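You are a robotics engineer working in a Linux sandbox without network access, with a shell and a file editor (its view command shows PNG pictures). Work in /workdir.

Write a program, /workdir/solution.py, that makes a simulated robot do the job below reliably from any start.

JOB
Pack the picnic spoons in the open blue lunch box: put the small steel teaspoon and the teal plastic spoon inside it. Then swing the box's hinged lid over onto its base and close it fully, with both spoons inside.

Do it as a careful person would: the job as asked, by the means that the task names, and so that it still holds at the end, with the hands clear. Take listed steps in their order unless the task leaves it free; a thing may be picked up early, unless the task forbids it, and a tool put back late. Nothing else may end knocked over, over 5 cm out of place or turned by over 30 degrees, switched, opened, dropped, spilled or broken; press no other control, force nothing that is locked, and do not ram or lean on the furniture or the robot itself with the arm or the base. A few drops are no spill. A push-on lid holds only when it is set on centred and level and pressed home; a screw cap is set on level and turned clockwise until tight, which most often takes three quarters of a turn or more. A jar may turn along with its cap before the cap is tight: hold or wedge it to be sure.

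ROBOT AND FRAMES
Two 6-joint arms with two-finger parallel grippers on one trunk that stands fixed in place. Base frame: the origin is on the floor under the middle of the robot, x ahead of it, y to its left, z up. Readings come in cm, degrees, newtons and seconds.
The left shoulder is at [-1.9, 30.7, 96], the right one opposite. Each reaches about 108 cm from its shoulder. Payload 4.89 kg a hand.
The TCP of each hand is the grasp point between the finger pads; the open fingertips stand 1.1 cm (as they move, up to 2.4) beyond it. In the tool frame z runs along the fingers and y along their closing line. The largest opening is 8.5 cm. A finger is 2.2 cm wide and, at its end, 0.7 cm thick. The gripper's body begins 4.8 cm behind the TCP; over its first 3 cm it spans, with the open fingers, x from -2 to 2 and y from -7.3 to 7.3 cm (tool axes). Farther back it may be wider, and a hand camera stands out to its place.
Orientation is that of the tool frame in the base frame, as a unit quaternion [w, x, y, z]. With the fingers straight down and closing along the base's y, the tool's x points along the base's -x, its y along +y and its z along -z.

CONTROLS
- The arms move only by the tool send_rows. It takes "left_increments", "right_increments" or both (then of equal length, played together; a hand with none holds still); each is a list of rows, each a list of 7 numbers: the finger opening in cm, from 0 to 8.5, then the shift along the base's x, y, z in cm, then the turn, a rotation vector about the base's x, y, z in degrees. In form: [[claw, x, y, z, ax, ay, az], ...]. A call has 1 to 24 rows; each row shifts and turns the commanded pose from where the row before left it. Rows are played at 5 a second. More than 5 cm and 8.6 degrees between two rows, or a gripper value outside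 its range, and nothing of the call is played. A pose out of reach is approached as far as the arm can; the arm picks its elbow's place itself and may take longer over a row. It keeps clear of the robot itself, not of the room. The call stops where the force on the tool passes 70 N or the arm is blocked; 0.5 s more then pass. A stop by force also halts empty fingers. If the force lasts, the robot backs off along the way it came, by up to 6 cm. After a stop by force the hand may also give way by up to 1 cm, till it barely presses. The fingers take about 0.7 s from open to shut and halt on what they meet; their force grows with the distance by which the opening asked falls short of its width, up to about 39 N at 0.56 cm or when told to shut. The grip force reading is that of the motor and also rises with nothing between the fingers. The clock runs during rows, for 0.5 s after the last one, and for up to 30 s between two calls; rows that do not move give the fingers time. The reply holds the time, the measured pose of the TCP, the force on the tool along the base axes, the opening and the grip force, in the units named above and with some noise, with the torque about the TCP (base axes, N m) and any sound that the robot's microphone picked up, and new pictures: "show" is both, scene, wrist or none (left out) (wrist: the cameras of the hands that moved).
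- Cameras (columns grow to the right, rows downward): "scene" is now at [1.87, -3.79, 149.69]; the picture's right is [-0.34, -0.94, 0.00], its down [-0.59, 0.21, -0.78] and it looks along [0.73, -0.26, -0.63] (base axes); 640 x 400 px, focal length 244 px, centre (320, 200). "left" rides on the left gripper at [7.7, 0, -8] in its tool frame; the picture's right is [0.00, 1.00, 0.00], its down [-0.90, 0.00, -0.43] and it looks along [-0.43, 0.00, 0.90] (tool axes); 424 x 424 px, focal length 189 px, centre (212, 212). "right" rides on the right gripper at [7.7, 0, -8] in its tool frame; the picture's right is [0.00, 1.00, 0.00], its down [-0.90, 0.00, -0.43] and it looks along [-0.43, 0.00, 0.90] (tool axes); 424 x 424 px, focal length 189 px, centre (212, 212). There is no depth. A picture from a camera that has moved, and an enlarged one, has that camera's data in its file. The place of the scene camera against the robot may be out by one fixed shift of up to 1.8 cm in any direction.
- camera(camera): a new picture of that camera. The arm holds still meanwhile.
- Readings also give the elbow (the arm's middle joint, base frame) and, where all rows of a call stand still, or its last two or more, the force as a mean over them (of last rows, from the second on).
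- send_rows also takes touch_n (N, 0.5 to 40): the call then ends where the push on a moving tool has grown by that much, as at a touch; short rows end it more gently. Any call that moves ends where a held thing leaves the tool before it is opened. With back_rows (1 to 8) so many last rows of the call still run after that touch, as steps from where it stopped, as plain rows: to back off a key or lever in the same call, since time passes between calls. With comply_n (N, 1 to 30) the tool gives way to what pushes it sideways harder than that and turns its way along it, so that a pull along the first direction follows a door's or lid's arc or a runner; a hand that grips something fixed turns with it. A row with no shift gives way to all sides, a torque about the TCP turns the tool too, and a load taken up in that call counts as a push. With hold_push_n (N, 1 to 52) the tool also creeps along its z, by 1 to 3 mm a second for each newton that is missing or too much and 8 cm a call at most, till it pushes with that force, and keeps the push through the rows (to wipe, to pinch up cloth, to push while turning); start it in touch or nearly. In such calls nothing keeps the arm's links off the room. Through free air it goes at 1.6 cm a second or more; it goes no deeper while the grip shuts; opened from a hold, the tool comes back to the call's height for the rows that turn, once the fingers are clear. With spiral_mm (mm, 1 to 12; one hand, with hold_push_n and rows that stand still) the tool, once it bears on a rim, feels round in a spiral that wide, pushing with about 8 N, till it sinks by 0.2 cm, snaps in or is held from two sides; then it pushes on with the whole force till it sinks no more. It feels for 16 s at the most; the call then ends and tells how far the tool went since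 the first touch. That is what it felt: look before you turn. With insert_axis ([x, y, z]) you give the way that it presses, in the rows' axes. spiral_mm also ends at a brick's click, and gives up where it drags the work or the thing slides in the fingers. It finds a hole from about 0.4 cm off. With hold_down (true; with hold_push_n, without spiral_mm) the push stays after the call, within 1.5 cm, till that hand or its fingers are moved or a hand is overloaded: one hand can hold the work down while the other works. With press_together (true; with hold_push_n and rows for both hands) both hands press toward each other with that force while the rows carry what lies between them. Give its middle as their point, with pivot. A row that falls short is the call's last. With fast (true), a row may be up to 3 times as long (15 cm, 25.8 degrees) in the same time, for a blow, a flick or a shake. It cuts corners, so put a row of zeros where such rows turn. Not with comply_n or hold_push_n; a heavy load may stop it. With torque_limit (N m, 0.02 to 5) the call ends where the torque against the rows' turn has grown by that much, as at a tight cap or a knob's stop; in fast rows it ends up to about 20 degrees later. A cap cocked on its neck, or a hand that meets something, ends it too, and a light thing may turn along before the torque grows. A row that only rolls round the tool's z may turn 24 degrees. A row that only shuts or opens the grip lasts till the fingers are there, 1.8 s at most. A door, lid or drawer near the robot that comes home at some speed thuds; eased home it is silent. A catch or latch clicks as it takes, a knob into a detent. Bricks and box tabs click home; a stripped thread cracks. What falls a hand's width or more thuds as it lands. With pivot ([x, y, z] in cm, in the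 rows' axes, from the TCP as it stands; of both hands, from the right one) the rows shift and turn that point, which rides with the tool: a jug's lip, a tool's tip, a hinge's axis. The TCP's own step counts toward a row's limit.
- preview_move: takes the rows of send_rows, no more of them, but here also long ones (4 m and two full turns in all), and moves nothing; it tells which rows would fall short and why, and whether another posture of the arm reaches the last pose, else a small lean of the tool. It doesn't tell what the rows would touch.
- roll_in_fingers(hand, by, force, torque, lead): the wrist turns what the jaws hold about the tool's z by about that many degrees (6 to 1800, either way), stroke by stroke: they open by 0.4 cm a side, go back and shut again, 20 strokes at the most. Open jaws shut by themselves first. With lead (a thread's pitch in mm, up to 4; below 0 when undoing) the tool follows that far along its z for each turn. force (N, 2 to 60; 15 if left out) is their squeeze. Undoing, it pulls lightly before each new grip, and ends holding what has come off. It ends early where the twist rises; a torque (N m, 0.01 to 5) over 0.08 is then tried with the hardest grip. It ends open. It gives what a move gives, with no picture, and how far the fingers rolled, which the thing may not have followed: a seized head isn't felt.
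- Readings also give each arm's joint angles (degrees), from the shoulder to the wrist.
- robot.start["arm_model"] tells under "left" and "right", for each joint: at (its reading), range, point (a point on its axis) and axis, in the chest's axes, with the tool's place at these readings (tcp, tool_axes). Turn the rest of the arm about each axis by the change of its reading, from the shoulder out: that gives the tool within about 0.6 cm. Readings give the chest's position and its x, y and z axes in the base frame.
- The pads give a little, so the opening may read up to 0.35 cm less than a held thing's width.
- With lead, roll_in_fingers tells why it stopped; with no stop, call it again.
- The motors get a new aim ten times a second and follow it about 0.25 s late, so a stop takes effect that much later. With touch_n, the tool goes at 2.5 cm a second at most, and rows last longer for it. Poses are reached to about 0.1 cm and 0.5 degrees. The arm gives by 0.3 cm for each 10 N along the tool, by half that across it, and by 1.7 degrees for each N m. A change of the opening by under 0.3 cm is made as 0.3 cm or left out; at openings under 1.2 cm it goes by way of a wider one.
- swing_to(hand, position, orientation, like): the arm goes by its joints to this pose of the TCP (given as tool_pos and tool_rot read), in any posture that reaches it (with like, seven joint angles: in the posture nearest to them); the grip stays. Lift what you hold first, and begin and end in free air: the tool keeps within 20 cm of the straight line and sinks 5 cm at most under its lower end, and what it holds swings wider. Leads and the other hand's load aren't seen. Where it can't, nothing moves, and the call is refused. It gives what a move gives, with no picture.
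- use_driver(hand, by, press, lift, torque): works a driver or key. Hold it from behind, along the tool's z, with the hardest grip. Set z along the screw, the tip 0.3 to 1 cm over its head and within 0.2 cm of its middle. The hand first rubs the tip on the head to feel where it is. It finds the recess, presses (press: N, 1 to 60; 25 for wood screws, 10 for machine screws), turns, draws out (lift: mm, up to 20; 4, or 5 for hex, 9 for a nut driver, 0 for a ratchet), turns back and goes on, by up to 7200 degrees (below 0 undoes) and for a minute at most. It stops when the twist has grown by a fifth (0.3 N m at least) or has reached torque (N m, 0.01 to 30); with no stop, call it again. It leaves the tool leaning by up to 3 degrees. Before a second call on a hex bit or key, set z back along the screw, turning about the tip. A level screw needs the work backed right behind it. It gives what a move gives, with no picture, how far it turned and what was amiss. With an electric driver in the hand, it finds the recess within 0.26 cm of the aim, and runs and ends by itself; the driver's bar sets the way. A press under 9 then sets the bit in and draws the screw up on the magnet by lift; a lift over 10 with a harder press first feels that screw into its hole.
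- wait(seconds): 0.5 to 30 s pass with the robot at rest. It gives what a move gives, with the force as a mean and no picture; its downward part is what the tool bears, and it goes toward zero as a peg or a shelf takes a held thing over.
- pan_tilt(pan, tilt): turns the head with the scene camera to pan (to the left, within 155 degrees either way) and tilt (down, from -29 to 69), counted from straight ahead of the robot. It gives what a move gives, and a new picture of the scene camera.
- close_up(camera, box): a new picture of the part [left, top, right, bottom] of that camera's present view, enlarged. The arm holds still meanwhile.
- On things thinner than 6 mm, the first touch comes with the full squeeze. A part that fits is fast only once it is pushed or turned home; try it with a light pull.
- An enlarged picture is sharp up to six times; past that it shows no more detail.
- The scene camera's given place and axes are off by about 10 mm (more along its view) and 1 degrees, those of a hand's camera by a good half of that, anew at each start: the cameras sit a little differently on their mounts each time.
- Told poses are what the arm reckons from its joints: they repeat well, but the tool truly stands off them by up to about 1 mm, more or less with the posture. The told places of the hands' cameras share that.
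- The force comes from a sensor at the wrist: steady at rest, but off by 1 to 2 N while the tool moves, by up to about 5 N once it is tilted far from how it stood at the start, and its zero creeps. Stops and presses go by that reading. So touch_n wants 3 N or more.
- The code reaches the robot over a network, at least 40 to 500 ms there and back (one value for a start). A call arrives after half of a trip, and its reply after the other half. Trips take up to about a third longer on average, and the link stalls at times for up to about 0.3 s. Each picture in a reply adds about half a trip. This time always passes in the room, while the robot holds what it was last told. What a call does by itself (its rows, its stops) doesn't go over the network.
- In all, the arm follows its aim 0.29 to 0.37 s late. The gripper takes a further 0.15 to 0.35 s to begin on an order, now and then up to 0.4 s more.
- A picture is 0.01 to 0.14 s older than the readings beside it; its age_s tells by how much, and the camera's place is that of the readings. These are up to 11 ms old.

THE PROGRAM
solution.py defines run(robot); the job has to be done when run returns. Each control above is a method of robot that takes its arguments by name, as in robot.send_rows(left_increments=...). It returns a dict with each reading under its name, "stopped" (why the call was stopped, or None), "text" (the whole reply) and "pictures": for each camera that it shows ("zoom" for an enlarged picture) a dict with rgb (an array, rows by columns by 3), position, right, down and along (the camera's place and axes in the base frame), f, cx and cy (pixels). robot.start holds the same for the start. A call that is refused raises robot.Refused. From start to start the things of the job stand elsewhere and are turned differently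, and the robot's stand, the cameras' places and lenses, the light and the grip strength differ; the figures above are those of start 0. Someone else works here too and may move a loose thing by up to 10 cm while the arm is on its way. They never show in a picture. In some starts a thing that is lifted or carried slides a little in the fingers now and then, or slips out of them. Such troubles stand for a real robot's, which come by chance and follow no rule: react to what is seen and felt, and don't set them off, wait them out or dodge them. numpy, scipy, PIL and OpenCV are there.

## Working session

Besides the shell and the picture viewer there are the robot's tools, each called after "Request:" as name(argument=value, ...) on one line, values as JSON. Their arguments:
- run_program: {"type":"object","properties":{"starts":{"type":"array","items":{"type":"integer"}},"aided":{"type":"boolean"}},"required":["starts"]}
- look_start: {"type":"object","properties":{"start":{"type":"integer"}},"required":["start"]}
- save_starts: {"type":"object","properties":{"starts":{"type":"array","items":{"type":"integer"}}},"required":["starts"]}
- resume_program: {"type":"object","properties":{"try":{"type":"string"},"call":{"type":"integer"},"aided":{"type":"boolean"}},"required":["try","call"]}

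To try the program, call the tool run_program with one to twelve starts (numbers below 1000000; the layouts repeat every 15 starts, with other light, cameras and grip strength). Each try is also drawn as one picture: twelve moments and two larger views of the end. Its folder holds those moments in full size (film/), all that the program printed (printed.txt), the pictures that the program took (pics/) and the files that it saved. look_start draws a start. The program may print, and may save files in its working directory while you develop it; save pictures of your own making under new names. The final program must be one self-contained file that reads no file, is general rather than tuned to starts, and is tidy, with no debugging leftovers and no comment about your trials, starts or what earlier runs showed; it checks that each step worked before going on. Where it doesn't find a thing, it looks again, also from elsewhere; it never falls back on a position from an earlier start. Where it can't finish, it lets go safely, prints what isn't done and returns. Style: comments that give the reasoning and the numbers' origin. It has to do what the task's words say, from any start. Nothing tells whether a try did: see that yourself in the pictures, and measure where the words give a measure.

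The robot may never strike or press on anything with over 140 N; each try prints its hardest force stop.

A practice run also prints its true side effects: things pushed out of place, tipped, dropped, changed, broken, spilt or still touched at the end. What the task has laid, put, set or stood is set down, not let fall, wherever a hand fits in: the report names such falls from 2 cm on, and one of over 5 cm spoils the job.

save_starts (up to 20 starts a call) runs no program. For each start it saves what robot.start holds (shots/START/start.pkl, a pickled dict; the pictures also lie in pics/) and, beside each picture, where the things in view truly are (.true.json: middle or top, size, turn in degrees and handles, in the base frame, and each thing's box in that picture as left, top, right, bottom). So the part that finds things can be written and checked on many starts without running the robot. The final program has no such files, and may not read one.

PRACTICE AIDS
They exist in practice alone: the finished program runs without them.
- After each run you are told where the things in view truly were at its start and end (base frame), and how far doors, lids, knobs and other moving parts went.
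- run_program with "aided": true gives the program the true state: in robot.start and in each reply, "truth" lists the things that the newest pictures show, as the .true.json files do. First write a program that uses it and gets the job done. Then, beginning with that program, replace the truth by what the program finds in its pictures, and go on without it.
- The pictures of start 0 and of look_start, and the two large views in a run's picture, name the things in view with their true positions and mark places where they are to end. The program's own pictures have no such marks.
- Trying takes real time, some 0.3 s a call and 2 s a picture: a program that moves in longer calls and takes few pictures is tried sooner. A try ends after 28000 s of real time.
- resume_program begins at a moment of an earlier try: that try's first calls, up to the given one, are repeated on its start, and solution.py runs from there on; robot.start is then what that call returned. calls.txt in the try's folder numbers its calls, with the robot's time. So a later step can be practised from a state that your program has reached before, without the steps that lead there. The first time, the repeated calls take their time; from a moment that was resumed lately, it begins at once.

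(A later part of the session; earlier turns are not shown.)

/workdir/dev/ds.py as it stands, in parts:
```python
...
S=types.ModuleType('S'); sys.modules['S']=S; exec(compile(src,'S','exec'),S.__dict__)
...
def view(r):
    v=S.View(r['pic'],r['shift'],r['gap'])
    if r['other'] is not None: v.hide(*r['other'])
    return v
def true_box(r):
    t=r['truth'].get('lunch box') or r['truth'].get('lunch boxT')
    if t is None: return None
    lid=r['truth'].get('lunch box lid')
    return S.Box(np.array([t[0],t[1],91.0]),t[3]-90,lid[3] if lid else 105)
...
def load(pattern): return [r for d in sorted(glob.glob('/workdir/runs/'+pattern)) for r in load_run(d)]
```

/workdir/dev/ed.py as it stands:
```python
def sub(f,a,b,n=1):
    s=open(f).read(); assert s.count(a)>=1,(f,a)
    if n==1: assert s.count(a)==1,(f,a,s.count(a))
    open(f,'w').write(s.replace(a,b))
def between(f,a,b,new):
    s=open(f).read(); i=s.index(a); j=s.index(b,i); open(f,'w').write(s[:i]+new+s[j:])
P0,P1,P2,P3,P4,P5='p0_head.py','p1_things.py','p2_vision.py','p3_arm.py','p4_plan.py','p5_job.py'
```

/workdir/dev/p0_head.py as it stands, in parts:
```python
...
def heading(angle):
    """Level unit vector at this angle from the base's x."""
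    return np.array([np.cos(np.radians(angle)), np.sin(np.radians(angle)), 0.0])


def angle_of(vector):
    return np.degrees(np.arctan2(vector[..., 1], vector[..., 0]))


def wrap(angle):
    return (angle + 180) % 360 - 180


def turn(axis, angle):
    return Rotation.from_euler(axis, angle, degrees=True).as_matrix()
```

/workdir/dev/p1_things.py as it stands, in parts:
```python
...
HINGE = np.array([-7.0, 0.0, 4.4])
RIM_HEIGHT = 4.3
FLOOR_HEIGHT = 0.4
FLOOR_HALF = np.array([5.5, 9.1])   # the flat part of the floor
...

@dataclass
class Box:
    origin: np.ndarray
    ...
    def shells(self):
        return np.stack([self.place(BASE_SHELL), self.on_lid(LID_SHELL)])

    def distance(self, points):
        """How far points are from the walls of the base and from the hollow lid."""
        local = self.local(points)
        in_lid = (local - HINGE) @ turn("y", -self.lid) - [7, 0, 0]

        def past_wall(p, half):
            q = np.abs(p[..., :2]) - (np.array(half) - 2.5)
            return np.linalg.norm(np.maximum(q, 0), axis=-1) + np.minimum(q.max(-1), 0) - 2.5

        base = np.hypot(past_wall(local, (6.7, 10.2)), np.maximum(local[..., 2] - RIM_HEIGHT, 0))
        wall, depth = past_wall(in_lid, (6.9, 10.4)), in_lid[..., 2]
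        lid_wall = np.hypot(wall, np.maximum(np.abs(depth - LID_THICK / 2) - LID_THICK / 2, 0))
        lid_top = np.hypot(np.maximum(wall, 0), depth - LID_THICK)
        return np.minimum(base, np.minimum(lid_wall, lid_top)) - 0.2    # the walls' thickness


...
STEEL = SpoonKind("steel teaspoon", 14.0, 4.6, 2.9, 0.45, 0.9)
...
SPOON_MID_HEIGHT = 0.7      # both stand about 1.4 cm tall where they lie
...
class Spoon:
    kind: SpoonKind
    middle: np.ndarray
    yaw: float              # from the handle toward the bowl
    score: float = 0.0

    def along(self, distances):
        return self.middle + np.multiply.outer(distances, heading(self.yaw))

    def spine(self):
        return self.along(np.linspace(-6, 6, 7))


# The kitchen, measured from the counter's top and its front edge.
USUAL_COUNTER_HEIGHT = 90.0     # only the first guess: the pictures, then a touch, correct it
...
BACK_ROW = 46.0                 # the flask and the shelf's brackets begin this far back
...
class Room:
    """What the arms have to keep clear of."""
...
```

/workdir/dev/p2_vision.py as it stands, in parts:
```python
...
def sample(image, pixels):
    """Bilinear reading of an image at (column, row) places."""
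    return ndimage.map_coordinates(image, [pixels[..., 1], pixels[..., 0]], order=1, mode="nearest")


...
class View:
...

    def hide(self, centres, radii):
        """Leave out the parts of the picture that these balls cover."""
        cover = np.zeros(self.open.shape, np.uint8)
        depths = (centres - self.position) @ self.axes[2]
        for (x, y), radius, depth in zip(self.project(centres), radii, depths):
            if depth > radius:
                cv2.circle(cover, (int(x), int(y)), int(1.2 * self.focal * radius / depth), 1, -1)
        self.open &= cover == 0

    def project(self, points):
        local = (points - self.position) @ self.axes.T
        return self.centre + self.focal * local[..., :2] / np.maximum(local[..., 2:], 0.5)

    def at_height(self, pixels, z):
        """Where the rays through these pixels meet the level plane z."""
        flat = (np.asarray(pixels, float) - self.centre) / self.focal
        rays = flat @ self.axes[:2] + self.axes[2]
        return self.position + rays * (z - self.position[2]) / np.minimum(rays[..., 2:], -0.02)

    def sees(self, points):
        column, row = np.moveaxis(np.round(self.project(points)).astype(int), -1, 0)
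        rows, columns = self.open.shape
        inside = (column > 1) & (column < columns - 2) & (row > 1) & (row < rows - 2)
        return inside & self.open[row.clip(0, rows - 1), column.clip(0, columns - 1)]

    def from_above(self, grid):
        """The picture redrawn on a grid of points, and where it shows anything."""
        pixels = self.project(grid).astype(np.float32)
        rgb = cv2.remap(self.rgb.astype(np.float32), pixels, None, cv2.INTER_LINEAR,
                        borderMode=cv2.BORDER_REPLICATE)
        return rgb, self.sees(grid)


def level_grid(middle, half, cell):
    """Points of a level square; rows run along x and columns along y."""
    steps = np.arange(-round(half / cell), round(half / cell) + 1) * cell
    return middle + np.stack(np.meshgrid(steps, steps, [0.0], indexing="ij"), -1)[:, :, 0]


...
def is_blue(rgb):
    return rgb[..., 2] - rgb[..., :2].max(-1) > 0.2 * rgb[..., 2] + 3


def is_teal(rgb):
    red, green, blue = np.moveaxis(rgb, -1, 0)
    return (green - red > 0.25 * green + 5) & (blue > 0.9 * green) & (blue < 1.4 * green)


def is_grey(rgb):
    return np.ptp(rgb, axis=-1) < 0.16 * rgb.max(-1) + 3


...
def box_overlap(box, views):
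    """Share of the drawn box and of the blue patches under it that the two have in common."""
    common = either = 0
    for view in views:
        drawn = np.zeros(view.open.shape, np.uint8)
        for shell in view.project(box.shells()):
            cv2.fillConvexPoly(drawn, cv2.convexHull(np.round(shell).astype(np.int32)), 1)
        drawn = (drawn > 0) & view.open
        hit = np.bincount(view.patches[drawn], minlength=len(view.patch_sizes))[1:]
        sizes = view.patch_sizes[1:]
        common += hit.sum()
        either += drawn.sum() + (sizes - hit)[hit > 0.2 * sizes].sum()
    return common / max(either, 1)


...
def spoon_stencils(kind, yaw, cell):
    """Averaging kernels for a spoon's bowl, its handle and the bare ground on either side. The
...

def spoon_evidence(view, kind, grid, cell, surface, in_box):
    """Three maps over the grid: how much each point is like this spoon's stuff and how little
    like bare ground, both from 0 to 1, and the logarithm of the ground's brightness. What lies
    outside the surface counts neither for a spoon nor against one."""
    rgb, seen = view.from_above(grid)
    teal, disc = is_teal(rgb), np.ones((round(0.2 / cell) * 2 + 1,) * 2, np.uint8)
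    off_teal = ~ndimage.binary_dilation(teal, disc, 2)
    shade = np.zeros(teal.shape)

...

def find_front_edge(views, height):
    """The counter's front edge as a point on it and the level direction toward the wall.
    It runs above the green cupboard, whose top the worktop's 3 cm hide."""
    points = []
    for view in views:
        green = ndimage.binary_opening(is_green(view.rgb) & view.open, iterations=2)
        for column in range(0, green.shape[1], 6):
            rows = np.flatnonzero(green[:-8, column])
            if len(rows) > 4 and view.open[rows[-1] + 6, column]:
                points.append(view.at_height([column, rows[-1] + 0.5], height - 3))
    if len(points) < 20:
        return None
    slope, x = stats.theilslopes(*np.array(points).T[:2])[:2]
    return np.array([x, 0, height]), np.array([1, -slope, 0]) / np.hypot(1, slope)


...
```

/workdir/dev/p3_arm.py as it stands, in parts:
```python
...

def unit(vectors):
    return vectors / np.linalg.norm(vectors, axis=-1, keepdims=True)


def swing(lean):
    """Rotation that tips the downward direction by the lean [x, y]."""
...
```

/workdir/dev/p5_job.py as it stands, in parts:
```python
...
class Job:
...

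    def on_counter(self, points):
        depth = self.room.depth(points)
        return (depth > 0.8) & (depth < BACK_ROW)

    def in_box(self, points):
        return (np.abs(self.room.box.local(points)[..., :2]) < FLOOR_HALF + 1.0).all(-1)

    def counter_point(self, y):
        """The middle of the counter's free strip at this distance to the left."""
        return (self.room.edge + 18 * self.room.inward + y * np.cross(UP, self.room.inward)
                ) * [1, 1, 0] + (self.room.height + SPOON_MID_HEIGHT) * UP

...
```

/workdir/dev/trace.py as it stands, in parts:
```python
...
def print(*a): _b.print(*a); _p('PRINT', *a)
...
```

View /workdir/v/a.png

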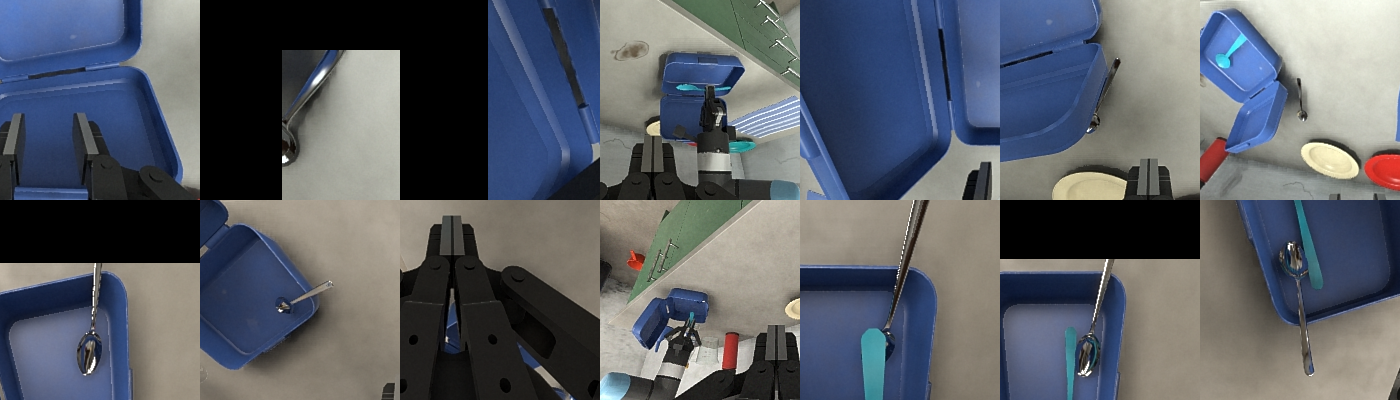

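```bash
cd /workdir/dev; mkdir -p bak1; cp p?_*.py bak1/; python3 - <<'E'
from ed import *
# ---- things
sub(P1,'''    def distance(self, points):
        """How far points are from the walls of the base and from the hollow lid."""
        local = self.local(points)
        in_lid = (local - HINGE) @ turn("y", -self.lid) - [7, 0, 0]

        def past_wall(p, half):
            q = np.abs(p[..., :2]) - (np.array(half) - 2.5)
            return np.linalg.norm(np.maximum(q, 0), axis=-1) + np.minimum(q.max(-1), 0) - 2.5

        base = np.hypot(past_wall(local, (6.7, 10.2)), np.maximum(local[..., 2] - RIM_HEIGHT, 0))
        wall, depth = past_wall(in_lid, (6.9, 10.4)), in_lid[..., 2]
''','''    def over_floor(self, points):
        """The walls slope, so the floor's rounded border is another centimetre wide."""
        return (np.abs(self.local(points)[..., :2]) < FLOOR_HALF + 1).all(-1)

    def distance(self, points):
        """How far points are from the walls of the base and from the hollow lid."""
        local = self.local(points)
        in_lid = (local - HINGE) @ turn("y", -self.lid) - [7, 0, 0]
        base = np.hypot(past_rim(local), np.maximum(local[..., 2] - RIM_HEIGHT, 0))
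        wall, depth = past_rim(in_lid), in_lid[..., 2]
''')
sub(P1,'''@dataclass
class Box:''','''def past_rim(points):
    """How far points lie outside the rim, seen from above in the frame of the base or the lid."""
    corner = np.abs(points[..., :2]) - [4.3, 7.8]
    return np.linalg.norm(np.maximum(corner, 0), axis=-1) + np.minimum(corner.max(-1), 0) - 2.5


@dataclass
class Box:''')
between(P1,"    score: float = 0.0\n","    def spine",'''    score: float = 0.0
    tilt: float = 0.0       # bowl down; only a spoon that leans on the box's rim has any

    def axes(self):
        return turn("z", self.yaw) @ turn("y", self.tilt)

    def along(self, distances):
        return self.middle + np.multiply.outer(distances, self.axes()[:, 0])

''')
sub(P1,'''    def distance(self, points):
        """How far points are from the box, the shelf''','''    def on_counter(self, points):
        """Over the counter's free strip; its edge is known to 0.8 cm."""
        return (self.depth(points) > 0.8) & (self.depth(points) < BACK_ROW)

    def lying_at(self, point):
        """Where the middle of a spoon is that lies flat here, in the box or outside it."""
        ground = self.height + FLOOR_HEIGHT * self.box.over_floor(point)
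        return np.append(point[:2], ground + SPOON_MID_HEIGHT)

    def distance(self, points):
        """How far points are from the box, the shelf''')
# ---- vision
between(P2,"    def hide(self","    def project",'''    def discs(self, centres, radii):
        """The pixels that these balls cover."""
        cover = np.zeros(self.open.shape, np.uint8)
        depths = (centres - self.position) @ self.axes[2]
        for (x, y), radius, depth in zip(self.project(centres), radii, depths):
            if depth > radius:
                cv2.circle(cover, (int(x), int(y)), int(1.2 * self.focal * radius / depth), 1, -1)
        return cover > 0

    def silhouette(self, box):
        """The pixels that the box covers."""
        cover = np.zeros(self.open.shape, np.uint8)
        for shell in self.project(box.shells()):
            cv2.fillConvexPoly(cover, cv2.convexHull(np.round(shell).astype(np.int32)), 1)
        return cover > 0

    def hide(self, centres, radii):
        self.open &= ~self.discs(centres, radii)

''')
sub(P2,'''        drawn = np.zeros(view.open.shape, np.uint8)
        for shell in view.project(box.shells()):
            cv2.fillConvexPoly(drawn, cv2.convexHull(np.round(shell).astype(np.int32)), 1)
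        drawn = (drawn > 0) & view.open
''','''        drawn = view.silhouette(box) & view.open
''')
between(P2,"def spoon_evidence(","def find_front_edge",'''def spoon_evidence(view, kind, grid, cell, room):
    """Three maps over the grid: how much each point is like this spoon's stuff and how little
    like bare ground, both from 0 to 1, and the logarithm of the counter's brightness. The edges
    of box and counter count neither for a spoon nor against one."""
    rgb, seen = view.from_above(grid)
    surface, teal, shade = room.on_counter(grid), is_teal(rgb), np.zeros(seen.shape)
    evidence = clutter = teal

    def grown(mask, distance):
        return mask.any() & (cell * ndimage.distance_transform_edt(~mask) <= distance)

    def around(image, mask):    # the median over 5 cm is that of the ground, not of the spoon
        nearest = ndimage.distance_transform_edt(~mask, return_indices=True)[1]
        return cv2.medianBlur(image[tuple(nearest)].astype(np.uint8), int(2.5 / cell) * 2 + 1)

    if kind is STEEL:
        pixels, disc = view.project(grid), np.ones((round(0.2 / cell) * 2 + 1,) * 2, np.uint8)
        hinge = room.box.place(HINGE + np.outer(np.linspace(-11, 11, 45), [0, 1, 0]))
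        drawn, slot = (sample(cover * 1.0, pixels) > 0.5 for cover in
                       (view.silhouette(room.box), view.discs(hinge, [0.7] * len(hinge))))
        blue = is_blue(rgb) & grown(drawn, 1.5)
        on_box = ~grown(~grown(blue, 2.5), 2.6) & ~grown(~drawn, 0.3)
        off_box = surface & ~grown(blue | on_box, 0.3)
        # Against the box, steel shows by lacking half or more of the blue. Its flanks, about
        # 2 mm wide, mirror the box and are added.
        tint = np.clip(255 * (rgb[..., 2] - rgb[..., :2].max(-1)) / (rgb[..., 2] + 20), 0, 255)
        lacking = np.clip(2 - 2.5 * tint / around(tint, blue).clip(25), 0, 1) * (on_box & ~slot)
        # It also mirrors the room, so it is far darker or lighter than the grey counter and
        # changes sharply from point to point: by over 25 % and 9 %, which the counter's grain
        # stays under. Colour beside it means cloth or plates.
        light = np.clip(rgb.mean(2), 0, 255)
        ground = around(light, off_box & seen) + 10.0
        sharp = cv2.morphologyEx(light, cv2.MORPH_GRADIENT, disc) / ground
        apart = np.abs(light + 10 - ground) / ground
        glint = np.clip(np.maximum(3 * apart, 8 * sharp) - 0.75, 0, 1) * off_box
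        off_teal = ~grown(teal, 0.4)
        evidence = np.maximum(cv2.dilate(lacking * off_teal, disc), glint * off_teal)
        clutter = np.maximum(lacking + glint, 0.8 * (off_box & ~is_grey(rgb))) * off_teal
        shade = np.log(ground)
    return np.float32([evidence * seen * surface, np.where(seen, clutter, 0.4) * surface, shade])


def match_spoon(view, kind, middle, half, cell, yaws, room, not_at=()):
    """The best match of a spoon's outline within half cm of middle, on middle's level."""
    grid = level_grid(middle, half + kind.length / 2 + 1.6, cell)
    allowed = room.on_counter(grid) & (np.abs(grid - middle).max(-1) <= half)
    for place in not_at:
        allowed &= np.linalg.norm(grid - place, axis=-1) > 5
    best = Spoon(kind, middle, 0.0)
    evidence, clutter, shade = spoon_evidence(view, kind, grid, cell, room)
    for yaw in yaws:
        bowl, handle, left, right = spoon_stencils(kind, yaw, cell)
        bowl, handle, left, right, step = (
            cv2.filter2D(image, -1, stencil) for image, stencil in
            ((evidence, bowl), (evidence, handle), (clutter, left), (clutter, right),
             (shade, left - right)))
        # The geometric mean wants both parts, for a stain has no handle and a line no bowl.
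        # A step in brightness from one side to the other marks the edge of something else.
        score = np.maximum(bowl, 0) ** 0.6 * np.maximum(handle, 0) ** 0.4
        score = np.where(allowed, score - np.maximum(left, right) - np.abs(step), 0)
        peak = np.unravel_index(score.argmax(), score.shape)
        if score[peak] > best.score:
            best = Spoon(kind, grid[peak], yaw, float(score[peak]))
    return best


def leaning(flat, view, room):
    """The spoon in space if it is seen across the box's rim, else the flat match as it is.

    The rim then carries it at one point, and the end on the side of its centre of mass, 1 cm
    ahead of the middle, rests on the ground. The rays to those two points fix it."""
    box, half = room.box, flat.kind.length / 2
    distances = np.arange(-half - 1.5, half + 1.5, 0.2)
    pixels = view.project(flat.along(distances))
    at_rim = view.at_height(pixels, room.height + RIM_HEIGHT + 0.3)
    inside = past_rim(box.local(at_rim)) < 0
    shows = ~is_blue(np.stack([sample(view.rgb[..., c], pixels) for c in range(3)], -1))
    crossings = np.flatnonzero(np.diff(inside))
    # Flat behind a wall it may cross the rim in the picture too, but doesn't show beyond it.
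    if box.over_floor(flat.along([-half, half])).all() or not len(crossings) or (
            shows & inside).sum() < 5:
        return flat
    crossing = crossings[np.abs(distances[crossings]).argmin()]
    low = half - 2.0 if distances[crossing] < 1 else 0.5 - half
    foot = room.lying_at(flat.along(low))
    way = unit(foot - at_rim[crossing]) * np.sign(low)
    return replace(flat, middle=foot - low * way, yaw=angle_of(way),
                   tilt=-np.degrees(np.arcsin(way[2])))


def find_spoon(view, kind, near, half, room, not_at=()):
    """Search coarsely in all turns, then finely around the best match."""
    rough = match_spoon(view, kind, room.lying_at(near), half, 0.2, range(0, 360, 6), room, not_at)
    if not rough.score:
        return rough
    return leaning(match_spoon(view, kind, room.lying_at(rough.middle), 0.8, 0.1,
                               rough.yaw + np.arange(-5, 5.1), room), view, room)


''')
sub(P3,'''def unit(vectors):
    return vectors / np.linalg.norm(vectors, axis=-1, keepdims=True)


''','')
sub(P0,'''def angle_of''','''def unit(vectors):
    return vectors / np.linalg.norm(vectors, axis=-1, keepdims=True)


def angle_of''')
E
cat > t12.py <<'E'
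# evaluate the spoon detector on logged views
from ds import *
from multiprocessing import Pool
np.set_printoptions(precision=1,suppress=True)
def room_of(r):
    e=r['edge']; return S.Room(np.array(e[:3]),np.array(e[3:6]),91.0,true_box(r))
def visible(v,box,sp):
    pts=sp.along(np.linspace(-6.5,6.5,7)); rays=pts[:,None]+np.arange(0.8,24,0.4)[:,None]*S.unit(v.position-pts)[:,None]
    return (v.sees(pts)&(box.distance(rays)>0).all(1)).mean()
def tspoon(r,kind):
    t=r['truth'].get('teaspoon' if kind is S.STEEL else 'teal plastic spoon')
    if t is None: return None
    sp=S.Spoon(kind,np.array(t[:3]),t[3]); return sp
def pick(pattern,every=1):
    D=[];seen=set()
    for r in load(pattern):
        sp=tspoon(r,S.STEEL)
        if r['held'] or r['edge'] is None or sp is None or true_box(r) is None or true_box(r).lid<90 or r['tcp'][0]<47: continue
        key=(r['run'],r['hand'],*np.round(r['tcp']/5),*np.round(sp.middle/2))
        if key not in seen: seen.add(key); D.append(r)
    return D[::every]
def ev(i):
    r=D[i]; v=view(r); room=room_of(r); sp=tspoon(r,KIND); out=[]
    if sp is None: return out
    dist=np.linalg.norm(sp.middle-v.position); vis=visible(v,room.box,sp)
    if vis>0.8 and dist<55:
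        f=S.find_spoon(v,KIND,sp.middle,3,room)
        cat='lean' if sp.middle[2]>92.9 else 'in' if room.box.over_floor(sp.middle) else 'by' if room.box.distance(sp.spine()+[0,0,8]).min()<4 else 'out'
        out.append((cat,round(f.score,2),r['run'][4:],r['n'],round(dist),f.middle-sp.middle,round(S.wrap(f.yaw-sp.yaw)),round(f.tilt)))
    if FALSE:
        c=v.at_height(v.centre-[0,70],91.7)
        f=S.find_spoon(v,KIND,c,20,room,not_at=list(sp.along([-6,0,6])))
        out.append(('F',round(f.score,2),r['run'][4:],r['n'],round(np.linalg.norm(f.middle-v.position)),f.middle[:2],room.box.local(f.middle)[:2],round(f.tilt)))
    return out
if __name__=='__main__':
    D=[r for p in sys.argv[1].split(',') for r in pick(p,int(sys.argv[2]))]; FALSE='F' in sys.argv; KIND=S.TEAL if 'teal' in sys.argv else S.STEEL
    S.cv2.setNumThreads(1); print(len(D))
    with Pool(2) as p: R=[x for o in p.map(ev,range(len(D))) for x in o]
    for cat in ('out','in','by','lean','F'):
        X=sorted((x for x in R if x[0]==cat),key=lambda x:x[1]*(-1 if cat=='F' else 1))
        if X: print(cat,len(X),'median',np.median([x[1] for x in X]),'wrongly tilted',sum(x[-1]!=0 for x in X) if cat not in('lean','F') else '')
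        for x in X[:(8 if cat in('lean','F','by') else 4)]: print('  ',*x[1:])
E
time python3 t12.py '013_*' 1 F
```

```text
130
out 38 median 0.875 wrongly tilted 0
   0.62 start28 35 54 [ 0.1 -0.6  0. ] 0 0
   0.69 start28 78 23 [-0.4  1.7  0. ] 0 0
   0.77 start28 75 33 [ 0.4 -0.6  0. ] -1 0
   0.78 start28 38 53 [0.4 0.5 0. ] -3 0
in 14 median 0.89 wrongly tilted 0
   0.5 start49 130 26 [ 0.4 -0.1  0. ] 6 0
   0.57 start27 105 28 [ 0.5 -0.2  0. ] 5 0
   0.65 start34 78 31 [ 0.4 -0.2  0. ] 0 0
   0.81 start32 54 36 [ 0.4 -0.3  0. ] 0 0
by 14 median 0.83 wrongly tilted 0
   0.37 start29 53 54 [ 0.9 -0.4  0. ] -1 0
   0.39 start29 111 27 [ 0.5 -0.4  0. ] 5 0
   0.45 start29 113 45 [0.4 0.2 0. ] 0 0
   0.76 start35 53 29 [-0.6 -0.1  0. ] 1 0
   0.77 start49 18 22 [0.1 0.1 0. ] 4 0
   0.8 start34 17 27 [-0.1  0.3  0. ] 4 0
   0.83 start34 15 46 [-0.2  0.6  0. ] 2 0
   0.83 start49 15 47 [-0.1  0.1  0. ] 5 0
lean 7 median 0.61 wrongly tilted 
   0.29 start30 121 39 [ 0.8 -1.4 -0.6] -1 23
   0.49 start30 57 33 [ 1.4 -2.3 -0.5] -177 -19
   0.51 start30 79 20 [ 0.7 -1.1 -0.3] 180 -21
   0.61 start30 113 40 [ 0.6  0.1 -0.2] 9 28
   0.68 start30 77 19 [ 0.2  0.1 -0.2] 0 29
   0.72 start30 115 31 [0.  0.5 0.2] 179 -26
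   0.8 start30 85 38 [ 0.5  0.1 -0.3] 6 28
F 130 median 0.2 wrongly tilted 
   0.75 start30 85 39 [ 68.9 -16.6] [5.1 9.4] -29
   0.47 start35 114 38 [102.4 -17.4] [-7.3 10.6] 0
   0.43 start35 75 34 [100.6   3.8] [-23.7  -3. ] 0
   0.42 start27 110 36 [ 99.9 -14.8] [-7.9  7.5] 0
   0.42 start35 71 31 [95.7 11. ] [-26.7 -11.2] 0
   0.41 start35 73 35 [100.2   4.2] [-23.7  -3.6] 0
   0.38 start30 115 36 [66.1 -8.5] [ 7.1 17.7] -16
   0.38 start49 59 37 [80.6 31.6] [-41.9 -20. ] 0
real	1m49.330s
user	3m32.110s
sys	0m0.288s
```

```bash
cd /workdir/dev; cat > t13.py <<'E'
from t12 import *
cols=[]
for a in sys.argv[1:]:
    run,n,*xy=a.split(':'); r=[r for r in load('0*_start'+run) if r['n']==int(n)][-1]
    v=view(r); room=room_of(r); sp=tspoon(r,S.STEEL); c=sp.middle if not xy else np.array([*map(float,xy),91.7])
    g=S.level_grid(room.lying_at(c),10,0.1); rgb,_=v.from_above(g); e,cl,sh=S.spoon_evidence(v,S.STEEL,g,0.1,room)
    cols.append(np.vstack([(rgb*1.3).clip(0,255),np.dstack([cl*255,e*255,(sh-sh.mean())*250+100]).clip(0,255)]))
Image.fromarray(np.hstack(cols).astype('uint8')).save('../v/a.png')
E
python3 t13.py 29:53 29:111 29:113 49:130 27:105 30:79 35:114:102.4:-17.4
```

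```text
(no output)
```

View /workdir/v/a.png

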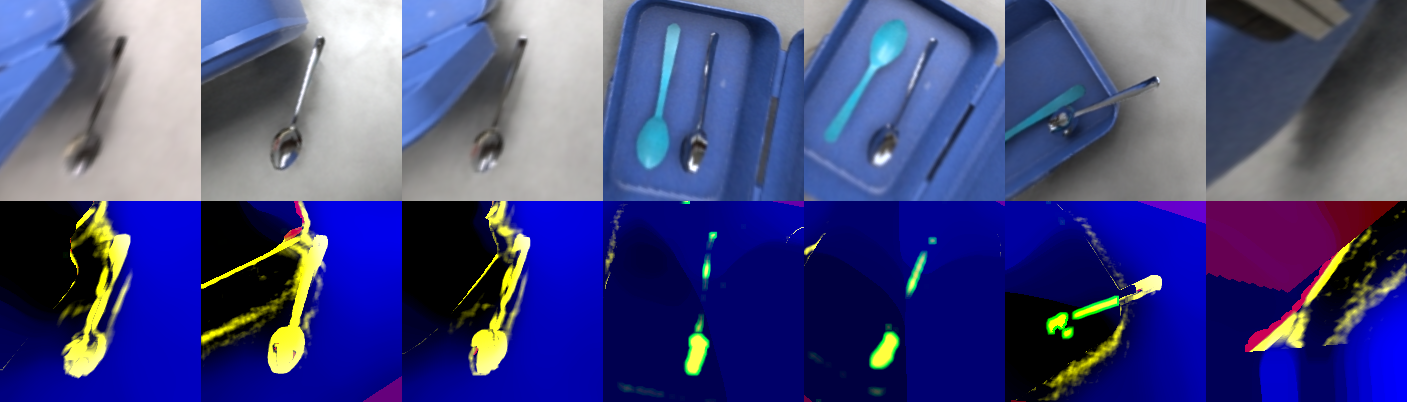

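```bash
cd /workdir/dev; python3 - <<'E'
from ed import *
between(P2,"        blue = is_blue(rgb) & grown(drawn, 1.5)","    return np.float32([evidence",'''        tint = np.clip(255 * (rgb[..., 2] - rgb[..., :2].max(-1)) / (rgb[..., 2] + 20), 0, 255)
        blue = (tint > P[0]) & grown(drawn, 1.5)
        on_box = ~grown(~grown(blue, 2.5), 2.6) & ~grown(~drawn, 0.3)
        off_box = surface & ~grown(blue | on_box, 0.3)
        # Steel mirrors the room, so it is far darker or lighter than its ground: by over 25 %,
        # which the counter's grain stays under.
        light = np.clip(rgb.mean(2), 0, 255) + P[1]
        counter = around(light - P[1], off_box & seen) + P[1]
        apart = P[2] * np.abs(light / np.where(on_box, around(light - P[1], blue) + P[1], counter) - 1) - 0.75
        # On the counter it also changes sharply from point to point, and on the box it lacks the
        # blue. There its flanks, about 2 mm wide, mirror the box and are added.
        sharp = P[3] * cv2.morphologyEx(light, cv2.MORPH_GRADIENT, disc) / counter - 0.75
        lacking = 2 - 2.5 * tint / around(tint, blue).clip(25)
        off_teal = ~grown(teal, 0.4)
        against_box = np.maximum(P[4] * apart, lacking).clip(0, 1) * (on_box & ~slot & off_teal)
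        against_counter = np.maximum(apart, sharp).clip(0, 1) * (off_box & off_teal)
        evidence = np.maximum(cv2.dilate(against_box, disc), against_counter)
        # Colour beside it means cloth or plates.
        clutter = np.maximum(against_box + against_counter,
                             0.8 * (off_box & off_teal & ~is_grey(rgb)))
        shade = np.log(counter) * P[5]
''')
sub(P2,"def spoon_evidence(","P = [25, 10.0, 3, 8, 1, 0.5]\ndef spoon_evidence(")
between(P2,"def match_spoon(","    for place in not_at",'''def match_spoon(view, guess, half, cell, turns, room, not_at=()):
    """The best match of a spoon's outline in the guess's plane: within half cm of it, and turned
    from it by one of these angles."""
    kind, offsets = guess.kind, level_grid(np.zeros(3), half + guess.kind.length / 2 + 1.6, cell)
    grid = guess.middle + offsets @ guess.axes().T
    allowed = room.on_counter(grid) & (np.abs(offsets).max(-1) <= half)
''')
sub(P2,"    best = Spoon(kind, middle, 0.0)\n","    best = replace(guess, score=0.0)\n")
sub(P2,"""    for yaw in yaws:
        bowl, handle, left, right = spoon_stencils(kind, yaw, cell)""","""    for angle in turns:
        bowl, handle, left, right = spoon_stencils(kind, angle, cell)""")
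sub(P2,"best = Spoon(kind, grid[peak], yaw, float(score[peak]))","best = Spoon.pointing(kind, grid[peak], guess.axes() @ heading(angle), score[peak])")
sub(P2,"""    return replace(flat, middle=foot - low * way, yaw=angle_of(way),
                   tilt=-np.degrees(np.arcsin(way[2])))""","""    # A raised handle looks as wide as a bowl, so which end is which is settled in the new plane.
    return match_spoon(view, Spoon.pointing(flat.kind, foot - low * way, way), 2.5, 0.1,
                       np.add.outer([0, 180], range(-4, 5, 2)).ravel(), room)""")
between(P2,"    rough = match_spoon(view, kind, room.lying_at(near)","def find_front_edge",'''    rough = match_spoon(view, Spoon(kind, room.lying_at(near), 0.0), half, 0.2, range(0, 360, 6),
                        room, not_at)
    if not rough.score:
        return rough
    rough.middle = room.lying_at(rough.middle)
    return leaning(match_spoon(view, rough, 0.8, 0.1, range(-5, 6), room), view, room)


''')
sub(P1,"""    def axes(self):""","""    @classmethod
    def pointing(cls, kind, middle, way, score=0.0):
        return cls(kind, middle, angle_of(way), score, -np.degrees(np.arcsin(way[2])))

    def axes(self):""")
E
cat > t14.py <<'E'
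from t12 import *
import t12
if not os.path.exists('c2.pkl') or 'new' in sys.argv:
    t12.D=D=[r for p in('011_*','012_*','013_*') for r in pick(p,1)]+pick('010_*',2); t12.FALSE=True; t12.KIND=S.STEEL
    def cand(i):
        r=D[i]; v=view(r); room=room_of(r); sp=tspoon(r,S.STEEL); out=[]; dist=np.linalg.norm(sp.middle-v.position)
        if visible(v,room.box,sp)>0.8 and dist<55 and sp.middle[2]<92.9:
            f=S.find_spoon(v,S.STEEL,sp.middle,2,room)
            out.append(('in' if room.box.over_floor(sp.middle) else 'near' if dist<37 else 'far',i,f.middle,f.yaw,f.tilt,f.score))
        f=S.find_spoon(v,S.STEEL,v.at_height(v.centre-[0,70],91.7),20,room,not_at=list(sp.along([-7,-3,0,3,7])))
        if f.score>0.3: out.append(('F',i,f.middle,f.yaw,f.tilt,f.score))
        return out
    S.P[:]=[25,10.,3,8,1,0.2]; S.cv2.setNumThreads(1)
    with Pool(2) as p: C=[x for o in p.map(cand,range(len(D))) for x in o]
    C=[c for c in C if c[0]=='F' or c[-1]<0.88]
    pickle.dump((C,{c[1]:D[c[1]] for c in C}),open('c2.pkl','wb')); print(len(D),len(C))
C,D=pickle.load(open('c2.pkl','rb')); V={i:view(r) for i,r in D.items()}
def one(P):
    S.P[:]=P; R=[]
    for t,i,m,yaw,tilt,_ in C:
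        room=room_of(D[i]); f=S.match_spoon(V[i],S.Spoon(S.STEEL,m,yaw,0,tilt),0.6,0.1,[-2,0,2],room)
        R.append((t,round(float(f.score),2),D[i]['run'][:3]+D[i]['run'][9:],D[i]['n'],round(np.linalg.norm(m-V[i].position)),m[:2],room.box.local(m)[:2],round(tilt)))
    print(P,*[f"{c} {sorted((x[1] for x in R if x[0]==c),reverse=c=='F')[:5 if c!='F' else 8]}" for c in('near','far','in','F')],flush=True); return R
S.cv2.setNumThreads(1)
with Pool(2) as p: RR=p.map(one,eval(sys.argv[1]))
R=RR[0]
for x in sorted((x for x in R if x[0]!='F'),key=lambda x:x[1])[:5]+sorted((x for x in R if x[0]=='F'),key=lambda x:-x[1])[:8]: print(*x)
E
time python3 t14.py "[[25,10.,3,8,1,0.5],[25,10.,3,8,1,1],[25,10.,3,6,1,0.5],[25,40.,3.5,8,1,0.5],[25,40.,3.5,7,1,0.3],[40,10.,3,8,1,0.5],[25,10.,3,8,0,0.5],[25,60.,4,8,1,0.3]]"
```

```text
297 237
[25, 10.0, 3, 8, 1, 0.5] near [0.64, 0.68, 0.7, 0.73, 0.73] far [0.52, 0.53, 0.62, 0.62, 0.62] in [0.71, 0.72, 0.76, 0.81, 0.82] F [0.9, 0.89, 0.89, 0.87, 0.87, 0.86, 0.84, 0.84]
[25, 10.0, 3, 8, 1, 1] near [0.43, 0.62, 0.65, 0.65, 0.66] far [0.34, 0.42, 0.51, 0.55, 0.61] in [0.71, 0.72, 0.76, 0.81, 0.81] F [0.88, 0.88, 0.86, 0.85, 0.83, 0.82, 0.82, 0.82]
[25, 10.0, 3, 6, 1, 0.5] near [0.64, 0.66, 0.68, 0.69, 0.71] far [0.36, 0.48, 0.49, 0.51, 0.53] in [0.71, 0.72, 0.76, 0.81, 0.82] F [0.9, 0.89, 0.89, 0.87, 0.87, 0.86, 0.84, 0.84]
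[25, 40.0, 3.5, 8, 1, 0.5] near [0.65, 0.67, 0.73, 0.73, 0.73] far [0.4, 0.51, 0.55, 0.56, 0.57] in [0.66, 0.69, 0.74, 0.83, 0.83] F [0.87, 0.84, 0.84, 0.82, 0.81, 0.8, 0.8, 0.79]
[40, 10.0, 3, 8, 1, 0.5] near [0.62, 0.68, 0.7, 0.73, 0.73] far [0.52, 0.53, 0.62, 0.62, 0.63] in [0.71, 0.71, 0.75, 0.75, 0.8] F [0.89, 0.87, 0.87, 0.86, 0.86, 0.85, 0.84, 0.84]
[25, 40.0, 3.5, 7, 1, 0.3] near [0.63, 0.66, 0.67, 0.69, 0.72] far [0.33, 0.49, 0.51, 0.52, 0.53] in [0.66, 0.69, 0.74, 0.83, 0.83] F [0.88, 0.86, 0.85, 0.83, 0.83, 0.81, 0.81, 0.81]
[25, 60.0, 4, 8, 1, 0.3] near [0.63, 0.66, 0.68, 0.69, 0.72] far [0.34, 0.51, 0.52, 0.54, 0.54] in [0.66, 0.69, 0.74, 0.83, 0.83] F [0.87, 0.85, 0.85, 0.83, 0.82, 0.81, 0.79, 0.78]
[25, 10.0, 3, 8, 0, 0.5] near [0.64, 0.68, 0.7, 0.73, 0.73] far [0.52, 0.53, 0.62, 0.62, 0.62] in [0.57, 0.62, 0.73, 0.82, 0.83] F [0.66, 0.61, 0.53, 0.51, 0.51, 0.48, 0.48, 0.47]
far 0.52 0127 15 55 [82.   1.2] [ 0.8 22.9] 0
far 0.53 01329 53 55 [78.3 -4.6] [-15.7  -4.6] 0
far 0.62 01328 35 54 [65.6  7.3] [21.6 -1.7] 0
far 0.62 01329 113 45 [77.7 -3.9] [-15.5  -5.5] 0
far 0.62 01013 12 54 [58.9 13.6] [30.8 -1.1] 0
F 0.9 0124 22 33 [ 82.8 -10.8] [-0.5 -9.8] 0
F 0.89 01011 84 28 [ 66.7 -23.1] [6.8 1.8] 0
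F 0.89 0104 57 33 [ 82.8 -11. ] [-0.3 -9.8] 0
F 0.87 01110 26 26 [ 63.6 -14.1] [  0.8 -10. ] 0
F 0.87 01327 68 27 [ 81.2 -12.5] [-0.2 -9.7] 0
F 0.86 01328 75 25 [73.6 -6.3] [6.2 1.8] 0
F 0.84 01011 42 26 [ 66.9 -23.8] [6.5 2.5] 0
F 0.84 01013 48 26 [75.9 -3.6] [ 6.6 -1.8] 0
real	6m18.534s
user	12m13.662s
sys	0m1.647s
```

```bash
cd /workdir/dev; wc -l p*.py; cat p0_head.py p1_things.py
```

```text
   51 p0_head.py
  151 p1_things.py
  394 p2_vision.py
  179 p3_arm.py
  361 p4_plan.py
  468 p5_job.py
   16 pk.py
 1620 total
"""Pack two spoons into the blue lunch box and shut its lid.

The hand cameras find the counter, the box and the spoons. Each spoon is pinched by its
handle, carried low and set down on the floor of the box. A fingertip then swings the lid
over and presses it home. Everything is looked at again just before it is touched, and each
step is checked before the next begins.

Units are cm, degrees and newtons, in the robot's base frame unless said otherwise.
"""
from collections import Counter
from dataclasses import dataclass, replace
from itertools import product

import cv2
import numpy as np
from scipy import ndimage, optimize, spatial, stats
from scipy.spatial.transform import Rotation

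UP = np.array([0.0, 0.0, 1.0])
HANDS = ("left", "right")


class CannotFinish(Exception):
    """The job cannot go on; the message says why."""


class Setback(Exception):
    """A step did not work out; the job goes on from a fresh look."""


def heading(angle):
    """Level unit vector at this angle from the base's x."""
    return np.array([np.cos(np.radians(angle)), np.sin(np.radians(angle)), 0.0])


def unit(vectors):
    return vectors / np.linalg.norm(vectors, axis=-1, keepdims=True)


def angle_of(vector):
    return np.degrees(np.arctan2(vector[..., 1], vector[..., 0]))


def wrap(angle):
    return (angle + 180) % 360 - 180


def turn(axis, angle):
    return Rotation.from_euler(axis, angle, degrees=True).as_matrix()


# ---------------------------------------------------------------- shapes of the things

# Lunch box, measured from its outline in calibrated pictures and by touch. In the box's own
# frame the origin is under its middle, x runs from the hinge to the catch, y along the hinge.
HINGE = np.array([-7.0, 0.0, 4.4])
RIM_HEIGHT = 4.3
FLOOR_HEIGHT = 0.4
FLOOR_HALF = np.array([5.5, 9.1])   # the flat part of the floor
LID_OPEN = 105.0                    # the lid leans on its stop at this angle
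LID_THICK = 3.1
LID_CORNER = 13.3                   # from the hinge to where the lid's top rounds off


def rounded_ring(half_x, half_y, radius, z, middle_x=0.0):
    """Outline of a level rectangle with round corners. Its sides get points too, so that it is
    still drawn right where a part of it lies behind the camera."""
    angle = np.radians(np.concatenate([q + np.linspace(0, 90, 6) for q in (0, 90, 180, 270)]))
    side_x, side_y = np.repeat([1, -1, -1, 1], 6), np.repeat([1, 1, -1, -1], 6)
    ring = np.stack([middle_x + side_x * (half_x - radius) + radius * np.cos(angle),
                     side_y * (half_y - radius) + radius * np.sin(angle), np.full(24, z)], 1)
    sides = [np.linspace(ring[end - 1], ring[end], 7)[1:-1] for end in (0, 6, 12, 18)]
    return np.vstack([ring, *sides])


# Both halves are convex, so a few rings give their outline from any side.
BASE_SHELL = np.vstack([rounded_ring(6.0, 9.5, 2.5, 0.0), rounded_ring(6.4, 9.9, 2.8, 0.5),
                        rounded_ring(6.9, 10.4, 2.5, RIM_HEIGHT)])
LID_SHELL = np.vstack([rounded_ring(6.9, 10.4, 2.5, 0.0, 7), rounded_ring(6.8, 10.3, 2.7, 2.1, 7),
                       rounded_ring(6.3, 9.8, 2.4, 2.7, 7)])


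def past_rim(points):
    """How far points lie outside the rim, seen from above in the frame of the base or the lid."""
    corner = np.abs(points[..., :2]) - [4.3, 7.8]
    return np.linalg.norm(np.maximum(corner, 0), axis=-1) + np.minimum(corner.max(-1), 0) - 2.5


@dataclass
class Box:
    origin: np.ndarray
    yaw: float
    lid: float = LID_OPEN

    def place(self, points):
        """Box frame to base frame."""
        return np.asarray(points) @ turn("z", self.yaw).T + self.origin

    def local(self, points):
        return (points - self.origin) @ turn("z", self.yaw)

    def on_lid(self, points):
        """Lid frame (origin on the hinge, axes as the box's when it is shut) to base frame."""
        return self.place(np.asarray(points) @ turn("y", -self.lid).T + HINGE)

    def shells(self):
        return np.stack([self.place(BASE_SHELL), self.on_lid(LID_SHELL)])

    def over_floor(self, points):
        """The walls slope, so the floor's rounded border is another centimetre wide."""
        return (np.abs(self.local(points)[..., :2]) < FLOOR_HALF + 1).all(-1)

    def distance(self, points):
        """How far points are from the walls of the base and from the hollow lid."""
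        local = self.local(points)
        in_lid = (local - HINGE) @ turn("y", -self.lid) - [7, 0, 0]
        base = np.hypot(past_rim(local), np.maximum(local[..., 2] - RIM_HEIGHT, 0))
        wall, depth = past_rim(in_lid), in_lid[..., 2]
        lid_wall = np.hypot(wall, np.maximum(np.abs(depth - LID_THICK / 2) - LID_THICK / 2, 0))
        lid_top = np.hypot(np.maximum(wall, 0), depth - LID_THICK)
        return np.minimum(base, np.minimum(lid_wall, lid_top)) - 0.2    # the walls' thickness


@dataclass(frozen=True)
class SpoonKind:
    """Outline of a spoon from above, measured in close pictures."""
    name: str
    length: float
    bowl_length: float
    bowl_width: float
    neck_width: float
    end_width: float


STEEL = SpoonKind("steel teaspoon", 14.0, 4.6, 2.9, 0.45, 0.9)
TEAL = SpoonKind("teal spoon", 14.4, 5.0, 3.1, 0.6, 1.15)
SPOON_MID_HEIGHT = 0.7      # both stand about 1.4 cm tall where they lie


@dataclass
class Spoon:
    kind: SpoonKind
    middle: np.ndarray
    yaw: float              # from the handle toward the bowl
    score: float = 0.0
    tilt: float = 0.0       # bowl down; only a spoon that leans on the box's rim has any

    @classmethod
    def pointing(cls, kind, middle, way, score=0.0):
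        return cls(kind, middle, angle_of(way), score, -np.degrees(np.arcsin(way[2])))

    def axes(self):
        return turn("z", self.yaw) @ turn("y", self.tilt)

    def along(self, distances):
        return self.middle + np.multiply.outer(distances, self.axes()[:, 0])

    def spine(self):
        return self.along(np.linspace(-6, 6, 7))


# The kitchen, measured from the counter's top and its front edge.
USUAL_COUNTER_HEIGHT = 90.0     # only the first guess: the pictures, then a touch, correct it
SHELF_FRONT, SHELF_UNDERSIDE = 37.0, 41.0
BACK_ROW = 46.0                 # the flask and the shelf's brackets begin this far back
BOTTLE_HEIGHT, BOTTLE_RADIUS = 21.0, 3.2


@dataclass
class Room:
    """What the arms have to keep clear of."""
    edge: np.ndarray
    inward: np.ndarray
    height: float
    box: Box
    bottle: np.ndarray = None

    def depth(self, points):
        """How far points lie behind the counter's front edge."""
        return (points - self.edge) @ self.inward

    def on_counter(self, points):
        """Over the counter's free strip; its edge is known to 0.8 cm."""
        return (self.depth(points) > 0.8) & (self.depth(points) < BACK_ROW)

    def lying_at(self, point):
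        """Where the middle of a spoon is that lies flat here, in the box or outside it."""
        ground = self.height + FLOOR_HEIGHT * self.box.over_floor(point)
        return np.append(point[:2], ground + SPOON_MID_HEIGHT)

    def distance(self, points):
        """How far points are from the box, the shelf, the back row and the bottle."""
        depth, above = self.depth(points), points[..., 2] - self.height
        shelf = np.hypot(np.maximum(SHELF_FRONT - depth, 0), np.maximum(SHELF_UNDERSIDE - above, 0))
        nearest = np.minimum(np.minimum(shelf, BACK_ROW + 3 - depth), self.box.distance(points))
        if self.bottle is not None:
            off = points - self.bottle + BOTTLE_RADIUS / 2 * UP
            off[..., 2] = np.maximum(off[..., 2], 0)
            nearest = np.minimum(nearest, np.linalg.norm(off, axis=-1) - BOTTLE_RADIUS)
        return nearest
```

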